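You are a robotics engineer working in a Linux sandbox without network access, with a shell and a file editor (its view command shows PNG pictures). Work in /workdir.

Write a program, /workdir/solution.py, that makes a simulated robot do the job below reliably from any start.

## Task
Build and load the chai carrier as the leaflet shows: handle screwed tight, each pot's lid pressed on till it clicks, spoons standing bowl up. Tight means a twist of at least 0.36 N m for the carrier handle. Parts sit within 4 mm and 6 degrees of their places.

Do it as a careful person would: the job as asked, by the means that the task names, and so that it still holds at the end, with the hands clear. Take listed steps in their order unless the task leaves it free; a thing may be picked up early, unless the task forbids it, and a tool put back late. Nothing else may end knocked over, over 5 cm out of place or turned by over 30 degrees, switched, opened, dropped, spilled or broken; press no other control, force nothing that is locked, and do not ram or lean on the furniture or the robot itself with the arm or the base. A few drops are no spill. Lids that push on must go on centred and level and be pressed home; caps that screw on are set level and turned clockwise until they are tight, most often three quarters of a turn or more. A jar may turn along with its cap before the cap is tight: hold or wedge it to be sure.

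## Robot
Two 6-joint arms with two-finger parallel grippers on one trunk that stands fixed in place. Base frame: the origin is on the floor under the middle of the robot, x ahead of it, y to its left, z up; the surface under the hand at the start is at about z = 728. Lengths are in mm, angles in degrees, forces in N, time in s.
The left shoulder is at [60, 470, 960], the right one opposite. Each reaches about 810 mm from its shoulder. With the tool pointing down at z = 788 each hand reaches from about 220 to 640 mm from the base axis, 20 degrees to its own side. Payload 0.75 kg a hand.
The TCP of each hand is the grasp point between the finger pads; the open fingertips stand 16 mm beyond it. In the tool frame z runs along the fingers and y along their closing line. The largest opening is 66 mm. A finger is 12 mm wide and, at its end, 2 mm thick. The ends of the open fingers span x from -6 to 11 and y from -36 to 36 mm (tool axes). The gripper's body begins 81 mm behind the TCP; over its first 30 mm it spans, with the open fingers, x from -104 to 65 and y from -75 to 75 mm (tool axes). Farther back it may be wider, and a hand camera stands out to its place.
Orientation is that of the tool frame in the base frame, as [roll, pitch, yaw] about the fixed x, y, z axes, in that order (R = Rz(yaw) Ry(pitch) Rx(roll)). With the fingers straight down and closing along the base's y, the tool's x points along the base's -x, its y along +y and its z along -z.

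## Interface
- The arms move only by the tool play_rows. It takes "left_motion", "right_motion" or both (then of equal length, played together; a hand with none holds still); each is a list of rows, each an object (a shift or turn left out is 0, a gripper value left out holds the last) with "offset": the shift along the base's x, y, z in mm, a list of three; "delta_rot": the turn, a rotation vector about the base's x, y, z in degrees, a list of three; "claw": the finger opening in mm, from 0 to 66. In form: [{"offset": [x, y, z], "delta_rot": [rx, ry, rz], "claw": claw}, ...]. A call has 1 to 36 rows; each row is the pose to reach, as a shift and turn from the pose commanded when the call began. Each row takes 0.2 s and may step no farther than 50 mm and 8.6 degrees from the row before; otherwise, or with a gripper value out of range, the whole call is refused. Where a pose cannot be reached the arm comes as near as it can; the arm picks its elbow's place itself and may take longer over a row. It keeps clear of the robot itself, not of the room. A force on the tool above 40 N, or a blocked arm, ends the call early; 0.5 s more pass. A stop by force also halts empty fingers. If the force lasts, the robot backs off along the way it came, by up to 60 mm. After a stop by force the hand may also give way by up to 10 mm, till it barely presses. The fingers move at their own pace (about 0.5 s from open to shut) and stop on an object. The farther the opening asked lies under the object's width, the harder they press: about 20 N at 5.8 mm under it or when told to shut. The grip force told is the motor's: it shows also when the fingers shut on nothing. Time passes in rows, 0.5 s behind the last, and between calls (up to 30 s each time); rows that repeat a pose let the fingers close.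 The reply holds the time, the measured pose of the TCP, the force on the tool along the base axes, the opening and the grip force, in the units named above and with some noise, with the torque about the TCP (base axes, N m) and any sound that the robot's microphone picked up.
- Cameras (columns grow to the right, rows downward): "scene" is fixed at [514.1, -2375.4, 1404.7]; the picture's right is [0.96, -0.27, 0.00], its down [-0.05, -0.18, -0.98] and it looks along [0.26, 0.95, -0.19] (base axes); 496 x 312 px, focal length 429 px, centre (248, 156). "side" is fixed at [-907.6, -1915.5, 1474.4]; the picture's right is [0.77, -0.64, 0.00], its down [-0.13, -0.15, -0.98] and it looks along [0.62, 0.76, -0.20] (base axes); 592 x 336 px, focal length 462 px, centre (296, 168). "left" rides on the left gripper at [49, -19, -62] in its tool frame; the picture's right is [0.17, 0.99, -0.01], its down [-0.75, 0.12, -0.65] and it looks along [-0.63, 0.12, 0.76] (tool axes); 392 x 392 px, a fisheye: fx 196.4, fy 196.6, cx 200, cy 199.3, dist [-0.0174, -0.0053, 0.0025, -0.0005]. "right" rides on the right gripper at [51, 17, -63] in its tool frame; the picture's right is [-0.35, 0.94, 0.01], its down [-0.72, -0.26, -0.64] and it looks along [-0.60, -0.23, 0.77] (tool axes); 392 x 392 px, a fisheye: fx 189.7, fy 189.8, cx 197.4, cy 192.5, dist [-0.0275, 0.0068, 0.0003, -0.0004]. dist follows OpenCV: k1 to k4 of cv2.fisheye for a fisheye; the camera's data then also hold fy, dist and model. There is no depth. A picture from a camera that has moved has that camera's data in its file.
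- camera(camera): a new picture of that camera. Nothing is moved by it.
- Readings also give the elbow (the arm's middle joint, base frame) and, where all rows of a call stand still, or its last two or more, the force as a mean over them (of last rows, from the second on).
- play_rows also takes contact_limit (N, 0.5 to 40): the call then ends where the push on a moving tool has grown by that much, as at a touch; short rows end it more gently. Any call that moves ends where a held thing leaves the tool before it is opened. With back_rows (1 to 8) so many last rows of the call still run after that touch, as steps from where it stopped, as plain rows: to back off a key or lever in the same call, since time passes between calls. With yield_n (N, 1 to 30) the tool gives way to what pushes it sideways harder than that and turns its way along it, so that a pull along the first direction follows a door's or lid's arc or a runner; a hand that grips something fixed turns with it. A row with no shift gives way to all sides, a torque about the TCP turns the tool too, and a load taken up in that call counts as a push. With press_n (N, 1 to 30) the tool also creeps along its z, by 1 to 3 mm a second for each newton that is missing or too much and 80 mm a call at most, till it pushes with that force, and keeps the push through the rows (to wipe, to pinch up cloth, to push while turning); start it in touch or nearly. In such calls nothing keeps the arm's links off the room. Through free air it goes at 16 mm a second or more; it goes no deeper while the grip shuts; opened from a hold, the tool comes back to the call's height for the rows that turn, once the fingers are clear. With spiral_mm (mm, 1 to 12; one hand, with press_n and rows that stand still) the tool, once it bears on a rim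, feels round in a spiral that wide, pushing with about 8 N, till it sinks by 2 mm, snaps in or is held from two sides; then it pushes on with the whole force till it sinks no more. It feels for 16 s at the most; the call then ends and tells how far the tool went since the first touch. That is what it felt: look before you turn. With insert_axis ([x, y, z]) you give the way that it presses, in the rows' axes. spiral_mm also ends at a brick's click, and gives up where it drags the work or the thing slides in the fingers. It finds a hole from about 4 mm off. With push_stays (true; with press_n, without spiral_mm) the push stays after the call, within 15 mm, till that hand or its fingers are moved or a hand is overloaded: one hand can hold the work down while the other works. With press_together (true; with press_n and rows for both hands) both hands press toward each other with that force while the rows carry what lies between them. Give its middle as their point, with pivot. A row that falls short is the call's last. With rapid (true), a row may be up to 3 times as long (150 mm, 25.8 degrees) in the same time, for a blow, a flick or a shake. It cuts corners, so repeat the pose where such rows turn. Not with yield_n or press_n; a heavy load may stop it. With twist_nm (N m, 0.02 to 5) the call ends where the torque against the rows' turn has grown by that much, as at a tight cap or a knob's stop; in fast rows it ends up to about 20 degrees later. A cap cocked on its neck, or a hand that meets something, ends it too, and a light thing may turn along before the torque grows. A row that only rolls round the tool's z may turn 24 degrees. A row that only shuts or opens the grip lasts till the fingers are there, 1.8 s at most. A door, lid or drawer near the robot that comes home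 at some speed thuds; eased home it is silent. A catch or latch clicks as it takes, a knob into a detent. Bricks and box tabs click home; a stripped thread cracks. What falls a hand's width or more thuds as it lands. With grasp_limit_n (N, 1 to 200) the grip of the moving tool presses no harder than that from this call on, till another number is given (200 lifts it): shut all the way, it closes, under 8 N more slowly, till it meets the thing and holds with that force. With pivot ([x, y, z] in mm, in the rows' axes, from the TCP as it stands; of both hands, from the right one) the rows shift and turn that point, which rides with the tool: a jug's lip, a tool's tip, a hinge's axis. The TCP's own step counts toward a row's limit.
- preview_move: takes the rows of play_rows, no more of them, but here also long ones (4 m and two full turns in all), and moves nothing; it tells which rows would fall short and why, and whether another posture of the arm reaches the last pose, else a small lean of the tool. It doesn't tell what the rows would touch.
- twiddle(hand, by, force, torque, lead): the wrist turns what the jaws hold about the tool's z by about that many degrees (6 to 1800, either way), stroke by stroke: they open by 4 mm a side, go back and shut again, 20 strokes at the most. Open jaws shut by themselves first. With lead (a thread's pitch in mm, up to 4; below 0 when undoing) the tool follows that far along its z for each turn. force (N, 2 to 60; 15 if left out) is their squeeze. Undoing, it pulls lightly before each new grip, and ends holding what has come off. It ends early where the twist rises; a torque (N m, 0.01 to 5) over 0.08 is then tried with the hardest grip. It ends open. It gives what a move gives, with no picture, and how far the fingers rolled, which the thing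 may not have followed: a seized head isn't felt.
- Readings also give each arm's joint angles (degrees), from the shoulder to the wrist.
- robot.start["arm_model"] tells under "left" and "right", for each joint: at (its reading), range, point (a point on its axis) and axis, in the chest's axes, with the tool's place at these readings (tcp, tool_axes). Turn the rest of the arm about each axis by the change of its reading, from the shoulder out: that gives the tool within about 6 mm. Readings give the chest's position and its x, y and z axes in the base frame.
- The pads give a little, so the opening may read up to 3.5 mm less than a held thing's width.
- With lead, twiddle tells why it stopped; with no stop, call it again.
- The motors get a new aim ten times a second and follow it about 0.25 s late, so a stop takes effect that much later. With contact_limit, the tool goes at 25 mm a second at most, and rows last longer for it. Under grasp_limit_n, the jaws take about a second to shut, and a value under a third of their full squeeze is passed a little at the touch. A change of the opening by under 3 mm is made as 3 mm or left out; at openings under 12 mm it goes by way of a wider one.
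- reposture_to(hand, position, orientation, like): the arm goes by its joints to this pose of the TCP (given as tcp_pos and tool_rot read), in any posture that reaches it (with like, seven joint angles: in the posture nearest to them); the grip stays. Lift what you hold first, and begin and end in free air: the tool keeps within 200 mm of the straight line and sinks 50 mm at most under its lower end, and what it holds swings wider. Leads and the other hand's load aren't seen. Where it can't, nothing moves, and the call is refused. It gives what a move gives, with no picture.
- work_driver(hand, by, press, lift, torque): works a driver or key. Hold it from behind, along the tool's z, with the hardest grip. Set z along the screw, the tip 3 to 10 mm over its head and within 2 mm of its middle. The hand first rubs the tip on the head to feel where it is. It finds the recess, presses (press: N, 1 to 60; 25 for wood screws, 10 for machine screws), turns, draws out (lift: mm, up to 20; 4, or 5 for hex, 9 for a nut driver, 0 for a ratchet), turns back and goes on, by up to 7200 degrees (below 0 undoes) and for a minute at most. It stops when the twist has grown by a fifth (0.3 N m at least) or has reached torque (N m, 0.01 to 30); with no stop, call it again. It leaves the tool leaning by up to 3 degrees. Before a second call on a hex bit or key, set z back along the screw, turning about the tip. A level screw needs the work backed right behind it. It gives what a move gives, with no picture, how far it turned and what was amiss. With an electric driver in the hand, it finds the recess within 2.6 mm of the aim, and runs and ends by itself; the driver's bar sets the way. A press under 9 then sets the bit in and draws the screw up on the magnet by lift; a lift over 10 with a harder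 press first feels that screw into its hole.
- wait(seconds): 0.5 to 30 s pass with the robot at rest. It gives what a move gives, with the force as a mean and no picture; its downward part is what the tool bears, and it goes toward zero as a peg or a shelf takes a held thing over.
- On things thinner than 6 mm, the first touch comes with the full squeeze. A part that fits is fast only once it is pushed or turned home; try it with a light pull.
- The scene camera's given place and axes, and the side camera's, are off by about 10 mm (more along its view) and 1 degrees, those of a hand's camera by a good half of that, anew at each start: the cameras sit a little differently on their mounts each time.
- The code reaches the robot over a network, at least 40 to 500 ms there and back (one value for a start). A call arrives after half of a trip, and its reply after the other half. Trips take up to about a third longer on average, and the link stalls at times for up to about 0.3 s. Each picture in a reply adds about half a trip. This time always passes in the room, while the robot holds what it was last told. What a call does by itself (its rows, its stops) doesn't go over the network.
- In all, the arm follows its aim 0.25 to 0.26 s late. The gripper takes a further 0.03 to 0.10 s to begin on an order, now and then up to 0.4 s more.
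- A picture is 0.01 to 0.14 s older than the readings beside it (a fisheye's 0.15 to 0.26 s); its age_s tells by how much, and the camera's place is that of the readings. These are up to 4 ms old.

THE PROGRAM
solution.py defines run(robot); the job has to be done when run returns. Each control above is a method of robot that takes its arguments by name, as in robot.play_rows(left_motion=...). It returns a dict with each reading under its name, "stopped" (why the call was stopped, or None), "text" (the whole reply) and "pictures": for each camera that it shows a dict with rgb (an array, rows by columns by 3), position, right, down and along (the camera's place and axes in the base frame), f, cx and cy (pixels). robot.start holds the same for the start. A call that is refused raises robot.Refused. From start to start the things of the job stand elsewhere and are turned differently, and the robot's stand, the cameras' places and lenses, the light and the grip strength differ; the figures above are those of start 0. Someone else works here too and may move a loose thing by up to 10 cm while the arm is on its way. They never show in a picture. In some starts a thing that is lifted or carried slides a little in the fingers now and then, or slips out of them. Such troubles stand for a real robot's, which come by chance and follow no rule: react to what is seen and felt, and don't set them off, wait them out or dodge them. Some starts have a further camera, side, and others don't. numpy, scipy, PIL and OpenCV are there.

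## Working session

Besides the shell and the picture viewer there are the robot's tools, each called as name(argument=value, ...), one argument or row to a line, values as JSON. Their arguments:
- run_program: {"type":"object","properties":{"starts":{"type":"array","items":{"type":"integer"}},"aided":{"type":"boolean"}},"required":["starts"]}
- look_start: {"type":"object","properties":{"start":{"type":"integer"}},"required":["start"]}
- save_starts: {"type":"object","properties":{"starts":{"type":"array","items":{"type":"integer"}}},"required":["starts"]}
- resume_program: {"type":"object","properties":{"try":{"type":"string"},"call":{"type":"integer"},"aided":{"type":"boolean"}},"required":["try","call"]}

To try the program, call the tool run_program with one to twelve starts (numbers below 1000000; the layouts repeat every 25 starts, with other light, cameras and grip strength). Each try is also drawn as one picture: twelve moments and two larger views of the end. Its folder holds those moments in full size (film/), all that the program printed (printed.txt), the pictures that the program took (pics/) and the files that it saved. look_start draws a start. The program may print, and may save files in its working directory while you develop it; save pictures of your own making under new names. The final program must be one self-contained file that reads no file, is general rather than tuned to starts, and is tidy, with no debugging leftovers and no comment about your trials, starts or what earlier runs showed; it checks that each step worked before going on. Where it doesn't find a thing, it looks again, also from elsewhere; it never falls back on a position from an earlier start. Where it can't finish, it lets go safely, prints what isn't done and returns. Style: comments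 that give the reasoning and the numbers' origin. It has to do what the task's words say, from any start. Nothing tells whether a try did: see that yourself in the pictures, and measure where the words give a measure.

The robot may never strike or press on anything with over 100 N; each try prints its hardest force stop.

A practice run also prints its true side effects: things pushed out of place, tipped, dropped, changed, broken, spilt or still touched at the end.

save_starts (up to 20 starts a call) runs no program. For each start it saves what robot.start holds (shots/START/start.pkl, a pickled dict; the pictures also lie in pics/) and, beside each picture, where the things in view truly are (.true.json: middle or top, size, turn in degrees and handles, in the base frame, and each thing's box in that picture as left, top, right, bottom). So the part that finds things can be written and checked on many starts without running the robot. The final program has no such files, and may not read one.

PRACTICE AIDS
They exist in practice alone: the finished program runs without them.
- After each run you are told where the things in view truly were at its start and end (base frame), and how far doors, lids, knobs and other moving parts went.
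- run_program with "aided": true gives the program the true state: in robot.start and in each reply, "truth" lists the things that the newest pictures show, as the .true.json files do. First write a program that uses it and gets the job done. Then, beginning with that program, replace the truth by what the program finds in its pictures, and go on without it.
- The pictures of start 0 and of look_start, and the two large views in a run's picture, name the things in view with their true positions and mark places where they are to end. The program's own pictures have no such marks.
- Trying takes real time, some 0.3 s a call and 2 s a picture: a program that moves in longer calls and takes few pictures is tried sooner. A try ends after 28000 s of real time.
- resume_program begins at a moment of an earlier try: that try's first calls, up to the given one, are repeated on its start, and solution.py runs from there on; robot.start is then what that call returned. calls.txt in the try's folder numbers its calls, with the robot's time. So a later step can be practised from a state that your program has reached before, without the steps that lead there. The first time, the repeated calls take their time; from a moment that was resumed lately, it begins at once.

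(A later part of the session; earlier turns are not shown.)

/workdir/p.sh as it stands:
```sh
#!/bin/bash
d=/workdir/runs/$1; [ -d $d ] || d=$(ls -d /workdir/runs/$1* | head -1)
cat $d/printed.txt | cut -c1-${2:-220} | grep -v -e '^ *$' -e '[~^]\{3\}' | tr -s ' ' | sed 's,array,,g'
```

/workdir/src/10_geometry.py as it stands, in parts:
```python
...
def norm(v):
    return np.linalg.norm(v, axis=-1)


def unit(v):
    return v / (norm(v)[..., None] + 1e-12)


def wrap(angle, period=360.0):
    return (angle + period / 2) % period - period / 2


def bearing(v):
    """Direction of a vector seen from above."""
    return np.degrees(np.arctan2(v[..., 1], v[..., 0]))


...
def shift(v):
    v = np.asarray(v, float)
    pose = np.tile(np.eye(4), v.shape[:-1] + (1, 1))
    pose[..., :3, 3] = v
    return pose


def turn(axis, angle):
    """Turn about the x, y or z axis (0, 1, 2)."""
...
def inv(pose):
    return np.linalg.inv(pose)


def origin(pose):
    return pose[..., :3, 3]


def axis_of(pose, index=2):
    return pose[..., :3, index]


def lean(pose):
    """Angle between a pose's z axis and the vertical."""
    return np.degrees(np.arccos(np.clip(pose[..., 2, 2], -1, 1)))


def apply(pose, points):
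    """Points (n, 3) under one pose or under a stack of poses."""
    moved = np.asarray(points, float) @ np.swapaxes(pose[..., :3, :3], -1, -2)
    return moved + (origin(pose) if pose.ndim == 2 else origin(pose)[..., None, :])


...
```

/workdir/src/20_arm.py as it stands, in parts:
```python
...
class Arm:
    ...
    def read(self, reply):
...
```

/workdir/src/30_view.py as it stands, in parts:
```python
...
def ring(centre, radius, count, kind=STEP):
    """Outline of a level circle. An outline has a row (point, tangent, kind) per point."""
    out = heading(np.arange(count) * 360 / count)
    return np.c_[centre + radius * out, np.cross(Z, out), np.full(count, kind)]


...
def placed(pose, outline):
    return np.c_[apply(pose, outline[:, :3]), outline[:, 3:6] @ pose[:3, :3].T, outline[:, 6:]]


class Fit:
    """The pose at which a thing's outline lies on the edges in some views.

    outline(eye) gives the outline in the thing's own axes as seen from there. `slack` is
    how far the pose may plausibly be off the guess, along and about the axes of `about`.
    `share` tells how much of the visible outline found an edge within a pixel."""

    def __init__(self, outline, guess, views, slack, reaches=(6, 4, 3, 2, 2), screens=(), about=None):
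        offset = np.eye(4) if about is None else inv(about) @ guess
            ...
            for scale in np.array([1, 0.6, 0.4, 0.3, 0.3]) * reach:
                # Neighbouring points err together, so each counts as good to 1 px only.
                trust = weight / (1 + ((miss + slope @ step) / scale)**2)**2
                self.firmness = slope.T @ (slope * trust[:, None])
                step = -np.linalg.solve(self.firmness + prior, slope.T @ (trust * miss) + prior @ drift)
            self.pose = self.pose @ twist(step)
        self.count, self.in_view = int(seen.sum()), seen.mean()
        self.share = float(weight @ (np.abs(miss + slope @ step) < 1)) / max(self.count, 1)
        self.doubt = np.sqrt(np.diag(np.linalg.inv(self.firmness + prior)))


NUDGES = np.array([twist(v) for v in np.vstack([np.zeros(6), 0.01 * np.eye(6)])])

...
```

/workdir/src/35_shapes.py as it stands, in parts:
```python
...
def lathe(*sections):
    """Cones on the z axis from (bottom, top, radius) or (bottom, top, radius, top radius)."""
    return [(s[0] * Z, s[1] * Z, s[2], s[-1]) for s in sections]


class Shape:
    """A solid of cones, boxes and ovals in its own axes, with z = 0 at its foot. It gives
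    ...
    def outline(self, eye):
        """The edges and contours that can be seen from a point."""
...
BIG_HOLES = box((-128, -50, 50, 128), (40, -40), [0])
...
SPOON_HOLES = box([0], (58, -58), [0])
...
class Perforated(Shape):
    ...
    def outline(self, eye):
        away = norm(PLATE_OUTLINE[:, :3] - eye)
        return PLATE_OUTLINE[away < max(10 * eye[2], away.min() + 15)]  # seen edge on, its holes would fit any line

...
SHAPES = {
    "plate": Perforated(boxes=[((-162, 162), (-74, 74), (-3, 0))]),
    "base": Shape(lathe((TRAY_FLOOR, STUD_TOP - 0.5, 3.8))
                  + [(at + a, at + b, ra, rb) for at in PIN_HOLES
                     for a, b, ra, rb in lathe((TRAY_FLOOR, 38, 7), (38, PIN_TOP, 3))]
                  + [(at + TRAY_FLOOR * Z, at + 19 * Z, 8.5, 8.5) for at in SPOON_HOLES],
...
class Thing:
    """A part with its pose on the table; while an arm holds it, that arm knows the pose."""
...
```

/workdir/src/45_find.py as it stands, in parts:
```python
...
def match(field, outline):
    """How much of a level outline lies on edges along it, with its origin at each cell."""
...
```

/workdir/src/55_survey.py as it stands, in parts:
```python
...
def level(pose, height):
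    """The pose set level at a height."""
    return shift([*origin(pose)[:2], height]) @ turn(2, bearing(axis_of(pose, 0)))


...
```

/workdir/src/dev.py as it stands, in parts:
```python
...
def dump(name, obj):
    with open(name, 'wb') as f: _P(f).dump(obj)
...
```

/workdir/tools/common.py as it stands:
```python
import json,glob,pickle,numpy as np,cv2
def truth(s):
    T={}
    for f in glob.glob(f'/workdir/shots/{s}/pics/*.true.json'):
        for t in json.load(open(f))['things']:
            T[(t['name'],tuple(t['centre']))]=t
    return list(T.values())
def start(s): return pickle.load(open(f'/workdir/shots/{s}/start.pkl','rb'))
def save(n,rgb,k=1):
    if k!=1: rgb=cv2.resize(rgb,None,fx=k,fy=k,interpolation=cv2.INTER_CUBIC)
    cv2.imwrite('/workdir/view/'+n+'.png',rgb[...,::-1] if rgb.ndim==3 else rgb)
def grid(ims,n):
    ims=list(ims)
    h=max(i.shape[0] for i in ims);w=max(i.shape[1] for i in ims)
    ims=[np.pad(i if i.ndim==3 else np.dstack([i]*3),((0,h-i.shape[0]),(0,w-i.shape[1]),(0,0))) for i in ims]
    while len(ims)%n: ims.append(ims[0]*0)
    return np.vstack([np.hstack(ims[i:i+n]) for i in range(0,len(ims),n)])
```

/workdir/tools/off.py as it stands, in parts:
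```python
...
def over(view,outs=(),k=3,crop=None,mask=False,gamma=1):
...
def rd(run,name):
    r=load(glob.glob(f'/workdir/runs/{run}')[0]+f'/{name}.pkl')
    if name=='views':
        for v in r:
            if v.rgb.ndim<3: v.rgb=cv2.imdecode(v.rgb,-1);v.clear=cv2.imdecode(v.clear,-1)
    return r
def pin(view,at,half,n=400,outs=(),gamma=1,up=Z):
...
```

View /workdir/view/a.png

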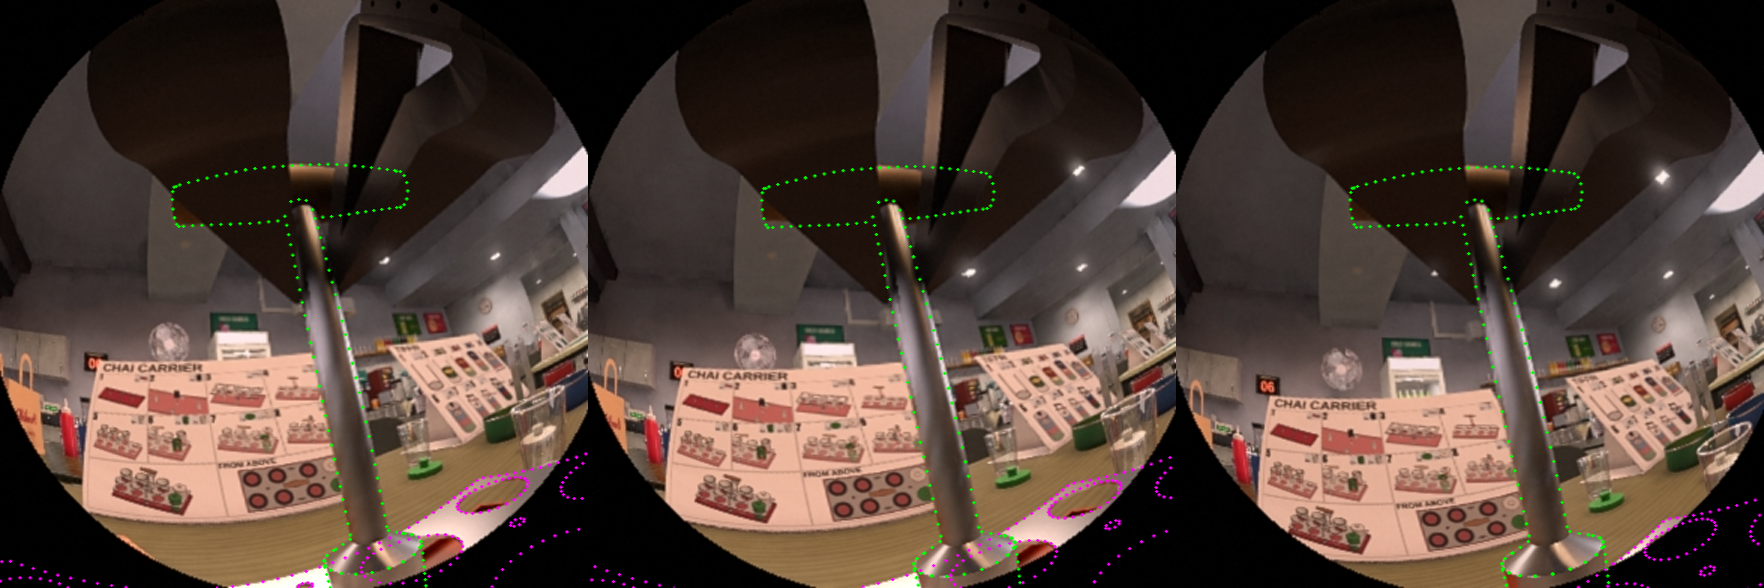

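```bash
cd /workdir/tools; cat > bias.py <<'E'
exec(open('/workdir/tools/off.py').read())
import re,os
rows=[]
for d in sorted(glob.glob('/workdir/runs/0*_start*')):
    d=d.split('/')[-1]
    if d<sys.argv[1] or not os.path.exists(f'/workdir/runs/{d}/log.pkl'): continue
    lines=open(f'/workdir/runs/{d}/printed.txt').read().split('\n')
    if not any('PLAN white pot' in l for l in lines): continue
    L={l[0]:l for l in rd(d,'log')};cur=None;ov=None
    for l in lines:
        m=re.match(r'\[(\d+)/\d+\] (.*)',l)
        if not m: continue
        c,w=int(m[1]),m[2]
        if w.startswith('PLAN'): cur=re.match(r'PLAN (.*) (left|right) (\w+) \S+ \S+ (\S+)',w).groups()
        if w.startswith('over') and cur[2]=='True' and 'truth' in L[c][3]:
            T=L[c][3]['truth'];kind=cur[0].split()[-1];tcp=np.array(L[c][3][cur[1]+'_tcp_pos'])
            p=[t for t in T if t['name']=='ring plate'];o=sorted([t for t in T if t['name'].endswith(kind)],key=lambda t:norm(t['centre']-tcp))
            ov=None
            if p and o:
                B=shift(p[0]['centre'])@turn(2,wrap(p[0]['yaw']+90,180)-90);ov=[d,cur[0],cur[1],float(cur[3]),apply(inv(B),o[0]['centre'])[:2],o[0]['tilt'],0]
        if w.startswith('enter') and ov: ov[-1]+=1
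        if w.startswith('down') and ov: rows.append(ov+[w[5]]);ov=None
for kind in ('glass','pot','lid','spoon'):
    for h in (SPOON_HOLES if kind=='spoon' else BIG_HOLES):
        for side in ('left','right'):
            R=[r for r in rows if r[1].endswith(kind) and norm(r[4]-h[:2])<20 and r[2]==side]
            if R:
                E=np.array([r[4]-h[:2] for r in R]);print(kind,h[:2],side,len(R),E.mean(0).round(1),E.std(0).round(1),'bad:',*[f"{(r[4]-h[:2]).round(1)}t{r[5]}n{r[6]}{r[7]}" for r in R if (r[6]>1 and kind!='lid') or r[7]=='F'])
E
python3 bias.py 030
```

```text
glass [-128.   40.] left 13 [ 0.1 -0. ] [1.  0.9] bad:
glass [-128.  -40.] left 12 [ 0.2 -0.3] [0.6 1. ] bad:
glass [-128.  -40.] right 1 [-0.5 -0.1] [0. 0.] bad:
glass [-50.  40.] left 14 [-0.2 -0.1] [0.9 1. ] bad:
glass [-50. -40.] left 14 [ 0.7 -0.6] [1.  1.1] bad:
glass [50. 40.] left 2 [-1.3 -0.8] [1.7 0.3] bad:
glass [50. 40.] right 12 [-0.  -0.1] [0.8 0.5] bad:
glass [ 50. -40.] left 7 [0.6 0.4] [0.4 0.8] bad:
glass [ 50. -40.] right 7 [-0.1 -0.1] [0.5 0.8] bad:
glass [128.  40.] left 1 [ 0.4 -1.1] [0. 0.] bad:
glass [128. -40.] left 1 [ 0.  -1.3] [0. 0.] bad:
pot [-128.   40.] left 1 [0.9 0.9] [0. 0.] bad:
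pot [-128.  -40.] left 1 [1.3 2.5] [0. 0.] bad:
pot [128.  40.] left 1 [-2.2 -0.2] [0. 0.] bad:
pot [128.  40.] right 17 [ 1.5 -0.3] [0.9 1.5] bad: [2.4 1.2]t0n1F [3.4 1.3]t1n2T [0.9 0.6]t1n1F [ 2.4 -3.6]t1n3F [2.  1.5]t1n1F [ 1.7 -2.9]t1n1F
pot [128. -40.] left 4 [-1.9 -2.2] [0.8 0.6] bad:
pot [128. -40.] right 9 [1.5 0.6] [1.  1.9] bad: [1.4 1.7]t0n2T
lid [-128.   40.] left 1 [1.3 1.8] [0. 0.] bad:
lid [-128.  -40.] left 1 [0.9 1.6] [0. 0.] bad:
lid [128.  40.] right 21 [-0.4  0.6] [1.  1.6] bad: [-1.3  0. ]t1n0F [-0.5  1.1]t1n0F [-1.9 -0.3]t0n0F [-0.9 -0.3]t5n0F [-1.2  4.7]t19n0F [-1.   1.7]t17n0F [-3.1  3.6]t13n0F [-0.1  2.8]t13n0F
lid [128. -40.] right 18 [-3.3  1.7] [6.8 4.1] bad: [-0.1  1. ]t0n0F [-15.8   8.7]t5n0F [-16.8   7.6]t4n0F [-15.9   9.7]t4n0F [-15.   10.7]t4n0F
spoon [ 0. 58.] left 4 [0.1 1.1] [0.8 1.5] bad: [-0.6  2. ]t1n1F
spoon [ 0. 58.] right 13 [0.2 0.2] [0.9 0.7] bad: [-1.  -0.1]t2n1F [0.9 0.2]t2n1F
spoon [  0. -58.] left 1 [-0.1  1.4] [0. 0.] bad:
spoon [  0. -58.] right 23 [-0.4 -1.6] [1.3 1.7] bad: [ 0.3 -1.5]t2n6F [-0.4 -3.7]t9n3F [-0.7 -1.7]t15n1F [ 0.5 -2. ]t2n1F [ 0.5 -2. ]t3n1F [0.7 2.1]t1n1F [-1.7 -1.4]t2n1F [-3.1 -0.2]t1n1F [-2.5 -2.4]t0n1F [-1.8 -2.3]t1n1F
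```

```bash
cd /workdir/tools; for s in 0 151 152 153 154 170; do ../p.sh 046_start$s 150 | grep -A8 "PLAN .* pot .* True" | grep -e PLAN -e "hold" -e carrier -e "seen"; done; cat > x.py <<'E'
exec(open('off.py').read())
ims=[]
for d,I in (('046_start152',(107,108,109,111)),('046_start153',(104,105)),('046_start0',(122,123))):
  V=rd(d,'views');R=rd(d,'rec')
  for i in I:
    outs=[placed(r[3][2],SHAPES[r[3][1].split()[-1]].outline(apply(inv(r[3][2]),V[i].eye))) for r in R if r[0] in('hold','carrier','seen') and r[3][0]==i]
    ims.append(over(V[i],outs,k=1.25))
save('a',grid(ims,4))
E
python3 x.py
```

```text
[698/121] PLAN white pot right True 0.96 21.0 21.0 [ 1.5 0.6 62.8] [ 393.9 -114.6 731.4]
[704/122] seen white pot 2.13 [-0. 3.7 -0.8 0. 0. -0. ]
[709/123] hold white pot 0.77 94 [-2.6 -0.7 1.1 -0. -0. 0. ] 48.8
[711/124] hold white pot 0.86 94 [-0.1 -0. 0.2 -0.2 0.2 0.1] 48.8
[711/124] carrier 0.8 130 [ 1.2 0. 1.3 -0. -0.1 -0.1]
[731/127] PLAN green pot left True 0.93 21.06 21.0 [ 1.4 0.8 62.8] [ 313.4 -111. 731.7]
[735/128] seen green pot 1.94 [ 0.6 2.7 -1. 0. -0. 0.2]
[740/129] hold green pot 0.87 91 [-1. 0.8 -0.6 -0. 0. 0. ] 47.6
[743/130] hold green pot 0.83 90 [ 0.1 -0. -0.3 0. -0. -0. ] 47.6
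[743/130] carrier 0.94 95 [-0.2 0.2 0.9 -0.2 -0.1 0.1]
[654/112] PLAN white pot right True 1.06 20.99 21.0 [ 0.3 1.6 62.8] [ 417.2 -163.1 735.9]
[660/113] seen white pot 2.3 [-1.3 4.8 -0.7 0. 0. -0. ]
[666/114] hold white pot 0.91 88 [-1.8 -0.3 -0.4 -0. -0. 0. ] 47.4
[668/115] hold white pot 0.89 89 [ 0.1 0. 0. -0. 0. 0. ] 47.4
[668/115] carrier 0.78 110 [ 1.9 -0.4 0.8 -0. -0.1 0.1]
[695/120] PLAN green pot right True 2.48 41.99 42.0 [-0.2 0.5 63.2] [ 336.9 -166.1 737.1]
[700/121] seen green pot 2.18 [-1.5 3.6 -0.8 -0. 0. -0. ]
[705/122] hold green pot 1.0 53 [-0.7 -0.4 -2.3 0. 0. -0. ] 47.4
[708/123] hold green pot 1.0 52 [ 0.5 0.3 0.3 0. -0. -0. ] 47.1
[708/123] carrier 0.66 194 [ 0.3 -0.4 1.1 -0.2 -0.1 0.1]
[645/107] PLAN white pot right True 0.43 0.01 0.0 [ 2.2 1.3 62. ] [427.7 -91.7 728.1]
[650/108] seen white pot 2.13 [-0.5 1.8 -0.4 0. 0. -0. ]
[655/109] hold white pot 0.88 98 [-0.8 -0.5 1.6 -0.6 -0.2 -0. ] 48.6
[657/110] hold white pot 0.67 97 [-0.7 -0.1 0.9 0. -0. 0. ] 48.6
[657/110] carrier 0.76 123 [ 0.7 0.1 -0.2 -0.1 -0. 0.2]
[699/116] PLAN green pot right True 0.34 0.03 0.0 [ 2.2 1.2 62. ] [ 348.4 -102.4 727.6]
[702/117] seen green pot 1.82 [-0. 0.5 -0.5 0. -0. -0. ]
[707/118] hold green pot 0.89 97 [-1. -0.8 1.6 0. -0. -0. ] 48.3
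[709/119] hold green pot 0.87 97 [-0.1 0.1 0.1 -0. 0. 0. ] 48.3
[709/119] carrier 0.75 116 [-0.1 0.1 -0.1 -0.1 0. -0.1]
[612/103] PLAN white pot right True 0.51 0.0 0.0 [ 2.2 -1.3 62. ] [ 401. -102.9 727.9]
[617/104] seen white pot 2.45 [-0.9 2.1 -0.9 0. -0. 0. ]
[623/105] hold white pot 0.9 91 [-0.6 -0.2 1.3 -0. -0. 0. ] 48.7
[625/106] hold white pot 0.94 91 [ 0.2 -0. -0.1 -0.2 -0.6 0. ] 48.7
[625/106] carrier 0.87 182 [ 0.5 -0.6 0.9 -0. 0.1 -0.1]
[645/109] PLAN green pot right True 0.36 0.02 0.0 [ 1.3 2.2 62. ] [320.8 -97.7 728.9]
[648/110] seen green pot 0 [ 0.6 4.3 -0.1 -0. -0. -0. ]
[653/111] carrier 0.89 322 [-0.6 -0.5 0.7 0. 0. -0.1]
[660/114] PLAN green pot right True 0.43 0.03 0.0 [ 2.5 0. 62. ] [320.1 -97. 728. ]
[663/115] seen green pot 2.32 [-0.7 -0.4 -0.4 -0. -0. -0. ]
[668/116] hold green pot 0.93 90 [-0.2 -0.5 -0.8 -0. -0.8 -0. ] 48.7
[671/117] hold green pot 0.85 89 [ 0.4 -0. -0.3 0. 0. 0. ] 48.7
[671/117] carrier 0.93 163 [ 1. 0.6 1. 0.1 0. -0.1]
[630/104] PLAN white pot right True 1.6 13.99 14.0 [ 0.7 1.8 62.5] [ 417. -137.9 725.8]
[636/105] seen white pot 2.66 [ 0.2 3.3 -1.2 0. 0. 0. ]
[641/106] hold white pot 0.88 86 [-2.1 0.1 0.9 -0. -0. 0. ] 47.3
[643/107] hold white pot 0.82 87 [-0.1 -0. 0.1 -0. -0. 0. ] 47.3
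[643/107] carrier 0.81 164 [-0. -0.7 1. -0. -0. -0.1]
[657/108] PLAN green pot left True 2.19 28.05 28.0 [ 0.4 1.2 62.9] [ 336.1 -143. 726.1]
[662/109] seen green pot 2.11 [-0.4 2.3 -0.3 0. 0. 0.1]
[667/110] hold green pot 0.83 92 [-0.7 0.6 -0.4 -0. -0. 0. ] 47.3
[670/111] hold green pot 0.85 93 [-1. -0.1 1.1 -0.4 1.7 0.2] 47.3
[670/111] carrier 0.97 68 [ 0.4 0.2 1.2 -0. -0. 0.1]
[636/102] PLAN white pot right True 1.22 20.98 21.0 [-1.5 0.6 62.8] [ 442.9 -256.1 726.9]
[641/103] seen white pot 2.48 [ 0. 2.4 -0.6 0. 0. -0.1]
[646/104] hold white pot 0.82 90 [-0.3 0.3 0.1 -0. -0. 0. ] 47.7
[649/105] hold white pot 0.86 90 [ 0.2 -0.1 -0.1 -0.2 -0.2 0.1] 47.7
[649/105] carrier 0.79 177 [ 0.4 -0.1 1.1 -0.1 0. -0.1]
[656/106] PLAN green pot right True 2.71 34.95 35.0 [ 0.6 0.7 63.1] [ 363. -261.5 727.3]
[660/107] seen green pot 2.19 [ 0.8 4.2 0.1 0. 0. -0. ]
[667/108] carrier 0.87 296 [ 0.1 -0.5 0.9 0.2 0. 0.3]
[674/111] PLAN green pot right True 3.42 41.96 42.0 [ 0.3 0.4 63.2] [ 363.3 -261.8 727.1]
[679/112] seen green pot 2.34 [ 0.5 4.6 0.9 0. 0. -0.1]
[686/113] hold green pot 0.97 93 [-2.1 -0.1 -2.5 -0.1 1.6 0.1] 46.7
[689/114] hold green pot 1.0 91 [ 0.4 -0.1 -0.4 -0. 0. 0. ] 46.7
[689/114] carrier 0.66 172 [-0.2 -0.2 0.9 -0.2 0.1 -0.1]
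```

View /workdir/view/a.png

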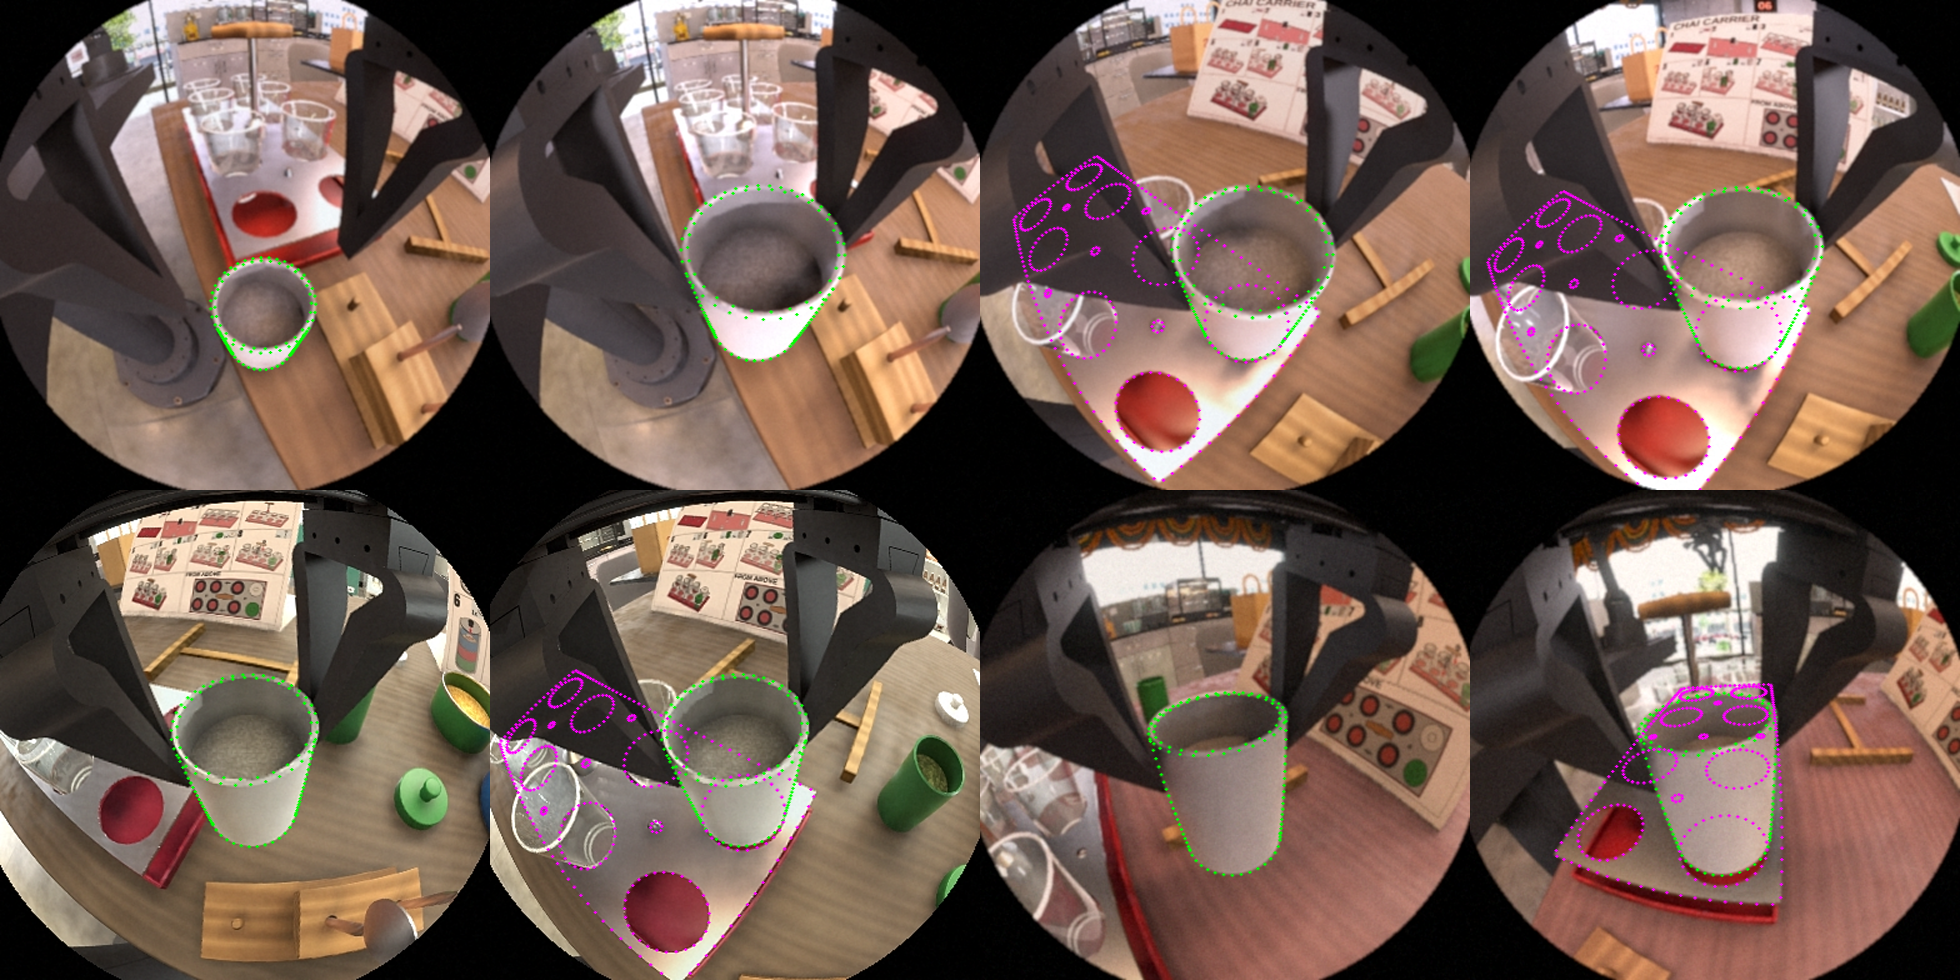

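```bash
cd /workdir/tools; cat > x.py <<'E'
exec(open('off.py').read())
src=open('../src/30_view.py').read();i=src.index('class Fit');j=src.index('NUDGES =')
exec(src[i:j].replace("        self.doubt =","        self.fine=float(weight @ np.exp(-((miss+slope@step)/.5)**2))/max(self.count,1)\n        self.doubt ="))
H=[]
for d in sorted(glob.glob('/workdir/runs/046_*')):
  d=d.split('/')[-1];V=rd(d,'views');R=rd(d,'rec')
  H+=[(V[r[3][0]],r[3][2]) for r in R if r[0]=='hold' and 'pot' in r[3][1] and lean(r[3][2])<3][:5]
print(len(H))
for ro,ri,z0 in [(24.9,22.9,0),(24.6,22.6,0),(24.3,22.3,0),(24,22,0),(24.6,23,0),(24.6,23.4,0),(24.3,22.8,0),(24.3,23.2,0),(24,22.5,0),(24,22.9,0),(23.7,22.2,0)]:
    S=Shape(lathe((z0,70,ro)),lines=[ring(70*Z,ri,30)]);F=[];E=[]
    for v,p in H:
        f=Fit(S.outline,p,[v],(4,4,4,1,1,.1),(3,2,2,2),about=v.tool);F.append(f.fine);E.append(np.r_[(apply(f.pose,35*Z)-apply(p,35*Z))@v.tool[:3,:3],lean(f.pose)])
    print(ro,ri,z0,np.mean(F).round(3),np.mean(E,0))
E
python3 x.py; for k in glass sleeve lid; do cat ../runs/046*/printed.txt | grep -A1 "] width" | grep "hold.*$k" | sed 's/.*\[\(.*\)\].*/\1/' | awk '{x+=$1;z+=$3;n++} END {print n,x/n,z/n}'; done
```

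```text
30
24.9 22.9 0 0.665 [-0.01  0.02 -0.04  0.62]
24.6 22.6 0 0.632 [ 0.46  0.08 -0.64  0.67]
24.3 22.3 0 0.599 [ 0.95  0.13 -1.23  0.72]
24 22 0 0.587 [ 1.55  0.17 -1.91  0.72]
24.6 23 0 0.6 [ 0.36  0.06 -0.54  0.76]
24.6 23.4 0 0.596 [ 0.28  0.01 -0.39  0.87]
24.3 22.8 0 0.578 [ 0.86  0.1  -1.07  0.84]
24.3 23.2 0 0.569 [ 0.71  0.05 -0.92  0.94]
24 22.5 0 0.559 [ 1.43  0.15 -1.64  0.84]
24 22.9 0 0.55 [ 1.29  0.09 -1.44  0.96]
23.7 22.2 0 0.557 [ 2.03  0.19 -2.27  0.82]
38 -0.1 -0.126316
8 -0.4 -0.2125
13 -0.353846 -0.184615
```

```bash
cd /workdir/tools; cat > x.py <<'E'
exec(open('off.py').read())
import os
H=[]
for d in sorted(glob.glob('/workdir/runs/0[34]*_start*')):
  d=d.split('/')[-1]
  if d<'034' or not os.path.exists(f'../runs/{d}/rec.pkl') or 'PLAN white pot' not in open(f'../runs/{d}/printed.txt').read(): continue
  V=rd(d,'views');R=rd(d,'rec')
  C={r[3][0]:r[3][2] for r in R if r[0]=='carrier'}
  for r in R:
    if r[0]=='hold' and r[3][0] in C and r[3][1].split()[-1] in('pot','glass','lid'):
        v=V[r[3][0]];kind=r[3][1].split()[-1];t=Thing(kind,r[3][2]);P=C[r[3][0]]
        o=min([x for x in v.truth if x['name'].endswith(kind)],key=lambda x:norm(x['centre']-t.middle),default=None);p=[x for x in v.truth if x['name']=='ring plate']
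        if not p or not o or o['tilt']>2: continue
        e1=t.middle-o['centre'];e2=origin(P)-1.5*Z-p[0]['centre'];e=e1-e2
        f=unit((t.middle-v.eye)*[1,1,0]);l=np.cross(Z,f)
        H.append((kind,e@f,e@l,e[2],*(e@level(P,0)[:3,:3])[:2]*np.sign(-P[1,0])))
        if kind=='pot': print(d,r[3][1][:5],v.arm.side,round(180-lean(v.tool)),round(norm((t.middle-v.eye)[:2])),round(bearing(f)),np.array(H[-1][1:]).round(1),round(lean(t.pose),1),o['tilt'],round(wrap(bearing(axis_of(P,0))-p[0]['yaw'],180),1))
for k in('pot','glass','lid'): print(k,np.median([h[1:] for h in H if h[0]==k],0),np.std([h[1:] for h in H if h[0]==k],0))
E
python3 x.py
```

```text
037_start2 white left 7 38 -52 [ 0.9  0.8 -2.9  0.7  1.1] 0.2 0 -1.0
037_start2 green left 0 44 -8 [ 2.2  0.1 -2.   1.   2. ] 0.2 0 -0.9
038_start0 white right 21 77 79 [ 2.6 -2.5 -2.4 -2.4  2.7] 0.2 0 1.0
038_start0 green left 21 76 -51 [ 2.3  1.3 -2.5  0.7  2.5] 0.1 0 0.6
038_start3 white right 0 50 38 [ 1.9 -0.5 -1.5 -0.9  1.8] 0.1 0 0.1
038_start3 green right 0 49 99 [ 1.1 -0.1 -1.9 -1.1 -0.2] 0.2 1 -0.1
038_start5 white right 28 73 68 [ 1.7 -0.4 -1.5 -1.5  0.8] 0.2 0 -0.0
038_start5 green right 28 72 68 [ 1.5  0.2 -0.3 -1.5  0.2] 0.2 0 -0.0
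038_start9 white right 34 87 135 [ 1.9 -0.  -0.1 -1.2 -1.4] 0.3 0 0.5
038_start9 green left 21 71 -48 [ 3.4 -0.4 -2.   2.7  2.2] 0.2 0 0.6
039_start10 white left 13 61 -43 [ 1.7 -0.3 -1.6  1.5  0.8] 0.5 0 0.2
039_start10 green right 1 51 93 [ 0.8  0.5 -2.5 -0.9 -0.4] 0.3 0 -0.0
039_start23 white right 20 75 73 [ 2.   0.1 -0.5 -2.   0.2] 0.9 1 0.1
039_start8 white right 22 69 90 [ 0.6  0.8 -1.7 -0.7 -0.7] 0.3 0 -0.6
039_start8 green right 28 72 131 [ 3.4  0.8 -1.7 -2.4 -2.5] 2.1 1 -0.7
046_start0 white right 21 78 102 [ 2.8 -1.4 -2.5 -3.1  0.6] 0.6 0 0.6
046_start0 white right 29 86 103 [ 2.8 -0.6 -1.6 -2.9 -0.2] 0.1 1 0.6
046_start0 green left 21 76 -47 [ 3.9  0.4 -1.4  2.4  3.1] 0.5 1 0.5
046_start151 white right 21 70 87 [ 2.2  0.3  0.3 -2.2 -0.2] 0.1 0 -0.1
046_start151 green right 42 77 139 [ 3.6  0.3 -0.4 -2.2 -2.9] 0.1 0 -0.1
046_start152 white right 1 44 40 [ 1.3 -0.  -3.2 -0.7  1.1] 0.3 1 0.1
046_start152 white right 6 50 35 [ 1.2 -0.2 -1.9 -0.4  1.2] 0.2 1 0.2
046_start152 white right 23 69 61 [ 1.   0.4 -1.7 -1.1  0.3] 0.2 0 0.1
046_start152 green right 0 44 43 [ 0.9  0.4 -2.7 -0.8  0.5] 0.1 0 -0.1
046_start153 white right 0 58 34 [ 2.6  0.  -1.4 -1.7  2.1] 0.4 0 -0.2
046_start153 white right 5 64 35 [ 1.8  0.  -2.  -1.2  1.4] 0.2 1 -0.2
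046_start153 green right 1 56 94 [ 1.9 -0.3 -1.5 -1.9 -0. ] 0.2 1 -0.4
046_start154 white right 14 58 81 [ 2.8 -0.7 -2.5 -2.6  1.2] 0.1 0 0.3
046_start154 green left 28 74 -52 [ 3.8  0.1 -2.4  3.1  2.2] 2.1 1 0.2
046_start170 white right 21 68 93 [ 1.4  0.4 -1.2 -1.4 -0.4] 0.2 0 -0.3
046_start170 green right 43 80 144 [ 3.8  0.4 -0.  -2.1 -3.2] 0.7 1 -0.2
pot [ 1.92  0.05 -1.72 -1.21  0.6 ] [0.96 0.69 0.86 1.59 1.54]
glass [-0.18  0.11 -0.18 -0.15  0.37] [0.72 0.76 0.56 0.62 0.78]
lid [ 0.22  0.14  0.41 -0.13  0.3 ] [0.58 0.81 0.57 0.48 0.88]
```

```bash
cd /workdir/tools; cat > e.py <<'E'
exec(open('off.py').read())
ims=[]
for d,I in (('046_start151',(122,)),('046_start154',(109,)),('046_start0',(122,))):
  V=rd(d,'views');R=rd(d,'rec')
  for i in I:
    r=[r for r in R if r[0]=='hold' and r[3][0]==i][0]
    o=placed(r[3][2],SHAPES['pot'].outline(apply(inv(r[3][2]),V[i].eye)))
    ims.append(pin(V[i],apply(r[3][2],35*Z),50,640,[o[::2]]))
save('a',grid(ims,3))
E
python3 e.py
```

```text
(no output)
```

View /workdir/view/a.png

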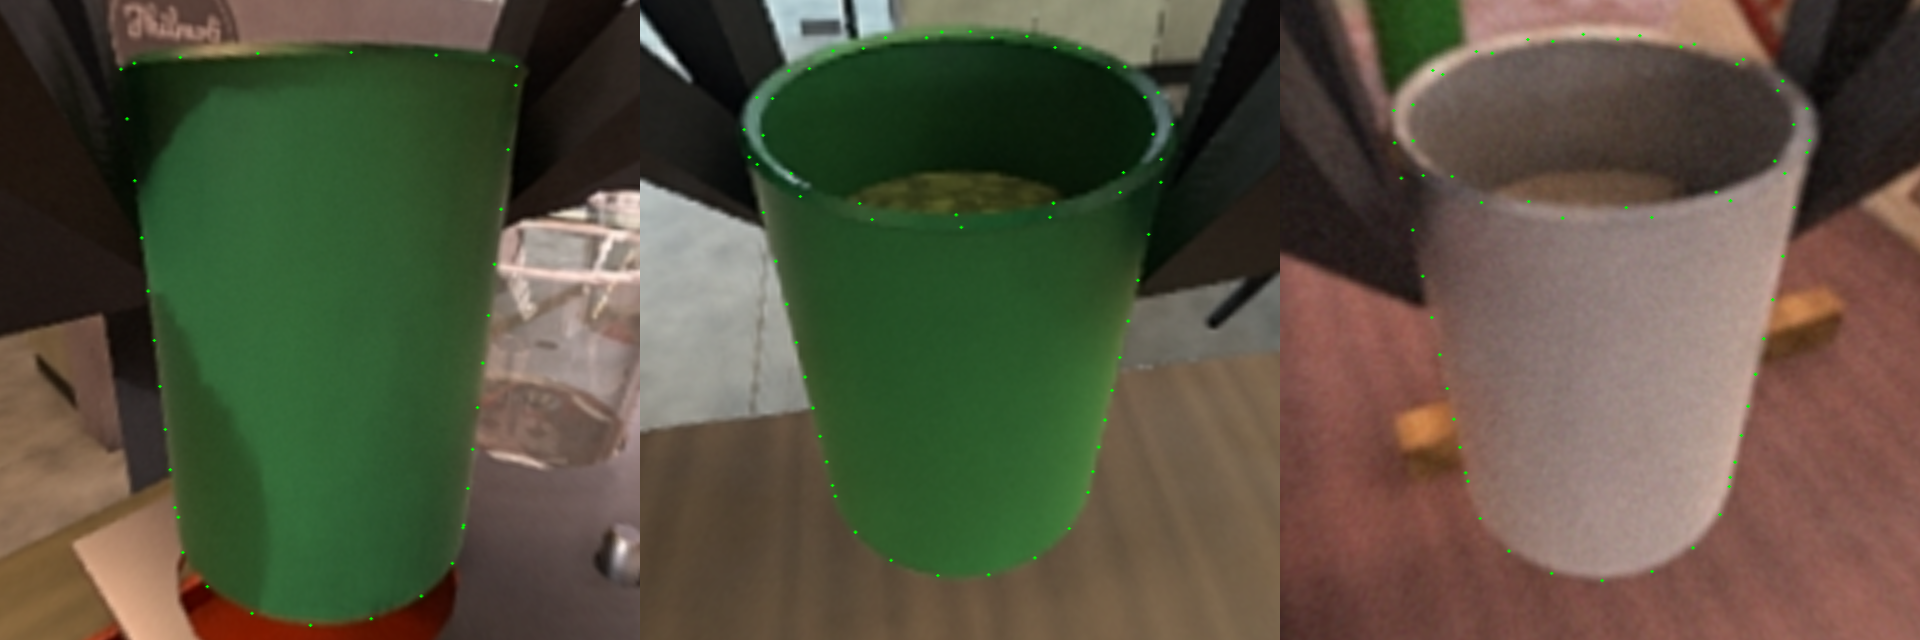

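```bash
cd /workdir/tools; cat > e.py <<'E'
exec(open('off.py').read())
src=open('../src/30_view.py').read();i=src.index('class Fit');j=src.index('NUDGES =')
exec(src[i:j].replace("        self.doubt =","        self.fine=float(weight @ np.exp(-((miss+slope@step)/.5)**2))/max(self.count,1)\n        self.doubt ="))
H=[]
for d in sorted(glob.glob('/workdir/runs/046_*')):
  d=d.split('/')[-1];V=rd(d,'views');R=rd(d,'rec')
  H+=[(V[r[3][0]],r[3][2]) for r in R if r[0]=='hold' and 'pot' in r[3][1] and lean(r[3][2])<3][:4]
for rb,ro,ri,z0,z1 in [(24.9,24.9,22.9,0,70),(24,25,23,0,70),(23.5,25,23,0,70),(23,25,23,0,70),(22.5,25,23,0,70),(22,25,23,0,70),(23,25,22.5,0,70),(23,24.8,22.8,0.5,70),(23.5,24.8,22.8,0.5,70),(24,24.8,22.8,1,70),(24.3,24.3,22.3,1.7,70),(23,24.8,22.8,0,70)]:
    S=Shape(lathe((z0,z1,rb,ro)),lines=[ring(z1*Z,ri,30)]);F=[];E=[]
    for v,p in H:
        u=unit((origin(p)-v.eye)*[1,1,0])
        f=Fit(S.outline,shift(1.7*Z-1.9*u)@p,[v],(4,4,4,1,1,.1),(4,3,2,2,2),about=v.tool);F.append(f.fine);e=apply(f.pose,35*Z)-apply(p,35*Z);E.append([e@u,e[2],lean(f.pose)])
    print(rb,ro,ri,z0,np.mean(F).round(3),np.mean(E,0))
E
python3 e.py
```

```text
24.9 24.9 22.9 0 0.662 [-0.01  0.25  0.8 ]
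24 25 23 0 0.577 [-1.2   0.63  1.04]
23.5 25 23 0 0.531 [-1.94  0.84  1.19]
23 25 23 0 0.498 [-2.67  1.05  1.35]
22.5 25 23 0 0.464 [-3.25  1.26  1.46]
22 25 23 0 0.439 [-3.77  1.42  1.57]
23 25 22.5 0 0.496 [-2.7   1.14  1.14]
23 24.8 22.8 0.5 0.509 [-2.96  1.2   1.28]
23.5 24.8 22.8 0.5 0.548 [-2.2   0.99  1.14]
24 24.8 22.8 1 0.621 [-1.58  0.79  1.  ]
24.3 24.3 22.3 1.7 0.667 [-1.71  0.98  0.8 ]
23 24.8 22.8 0 0.504 [-2.96  1.2   1.28]
```

```bash
cd /workdir/tools; python3 - <<'E'
s=open('x.py').read()
s=s.replace("('pot','glass','lid')","('handle','spoon')").replace("if kind=='pot': print","if kind=='handle': print").replace("'PLAN white pot'","'PLAN handle'").replace("o['tilt']>2","o['tilt']>4").replace("r[3][1][:5],","round(apply(inv(t.pose),origin(v.tool))[2]),")
open('bias2.py','w').write(s)
E
python3 bias2.py
```

```text
037_start2 85 right 70 49 123 [-1.2 -0.2 -1.2  1.2  0.4] 0.9 2 -0.8
038_start0 68 right 56 38 148 [-2.4  0.6 -0.8  1.5  1.9] 0.7 2 0.7
038_start3 137 right 13 62 51 [-0.3 -0.3 -0.4  0.4  0. ] 0.1 0 0.3
038_start5 87 right 62 40 88 [-2.1 -0.7 -0.9  2.   0.9] 0.2 1 0.4
038_start9 87 right 92 75 104 [-3.2  0.1 -1.5  3.1  0.9] 2.6 1 0.5
039_start10 72 right 69 60 127 [-0.8  0.5 -1.7  0.9 -0. ] 2.4 3 -0.2
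039_start23 133 right 88 100 77 [-0.8 -0.7 -1.1  0.8  0.6] 0.5 1 -0.6
039_start8 69 right 69 49 174 [-1.6 -0.3 -1.4  0.1  1.6] 0.5 2 -0.9
046_start0 75 right 73 57 143 [-4.4 -0.  -0.3  2.4  3.8] 2.5 2 0.1
046_start0 69 right 56 92 116 [-5.  -0.1 -1.2  4.3  2.6] 2.0 3 0.6
046_start151 107 right 77 77 -31 [-1.2 -0.2  0.7 -0.4 -1.1] 2.6 2 -0.0
046_start151 105 right 80 74 -31 [-3.9  0.4  1.9 -2.4 -3.1] 2.1 2 -0.1
046_start151 104 right 82 72 -32 [-3.2  0.4  1.1 -2.1 -2.5] 2.4 1 -0.1
046_start151 104 right 84 72 -33 [-2.8 -0.1  2.1 -1.5 -2.4] 0.7 3 -0.1
046_start151 66 right 72 72 119 [-6.2  0.  -0.5  5.5  3. ] 0.9 4 -0.1
046_start152 77 right 55 44 142 [-3.3  1.1 -2.5  3.1  1.6] 2.8 1 -0.0
046_start152 77 right 57 47 139 [-3.2 -1.3 -2.6  1.5  3.1] 0.6 2 -0.5
046_start152 77 right 56 47 150 [-3.6  0.1 -2.8  2.2  2.8] 2.1 1 -0.5
046_start152 76 right 58 49 138 [-1.  -0.4 -2.5  0.5  1. ] 1.7 2 -0.4
046_start153 134 right 12 70 47 [-1.1  0.4  2.2  0.6 -1. ] 0.3 0 0.4
046_start154 65 right 58 40 148 [-1.6 -0.  -1.1  0.9  1.3] 2.5 1 0.2
046_start170 93 right 56 91 116 [-2.3 -0.4 -1.5  2.   1.3] 1.0 2 -0.6
handle [-2.36 -0.06 -1.08  1.06  0.93] [1.5  0.49 1.45 1.85 1.82]
spoon [ 0.86  0.07 -0.82 -0.22  0.38] [1.15 1.   0.94 1.13 1.31]
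```

```bash
cd /workdir/tools; cat > e.py <<'E'
exec(open('off.py').read())
import os
H=[]
for d in sorted(glob.glob('/workdir/runs/0[34]*_start*')):
  d=d.split('/')[-1]
  if d<'034' or not os.path.exists(f'../runs/{d}/rec.pkl') or 'PLAN handle' not in open(f'../runs/{d}/printed.txt').read(): continue
  V=rd(d,'views');R=rd(d,'rec')
  C={r[3][0]:r[3][2] for r in R if r[0]=='carrier'};PR={r[3][0]:r[3][2] for r in R if r[0]=='prior'}
  for r in R:
    if r[0]=='hold' and r[3][0] in C and r[3][1] in('handle','spoon'):
        v=V[r[3][0]];kind=r[3][1].split()[-1];t=Thing(kind,r[3][2]);P=C[r[3][0]]
        o=min([x for x in v.truth if x['name'].endswith(kind)],key=lambda x:norm(x['centre']-t.middle),default=None);p=[x for x in v.truth if x['name']=='ring plate']
        if not p or not o or o['tilt']>4: continue
        e=t.middle-o['centre']-(origin(P)-1.5*Z-p[0]['centre'])
        H.append((kind,v,r[3][2],e,o,P,d))
dump('/tmp/H.pkl',H)
ims=[]
for k,v,p,e,o,P,d in [h for h in H if h[0]=='handle'][1:22:3]:
    ims.append(over(v,[placed(p,SHAPES[k].outline(apply(inv(p),v.eye)))],k=2.5)[380:,240:740])
save('a',grid(ims,4))
E
python3 e.py
```

```text
(no output)
```

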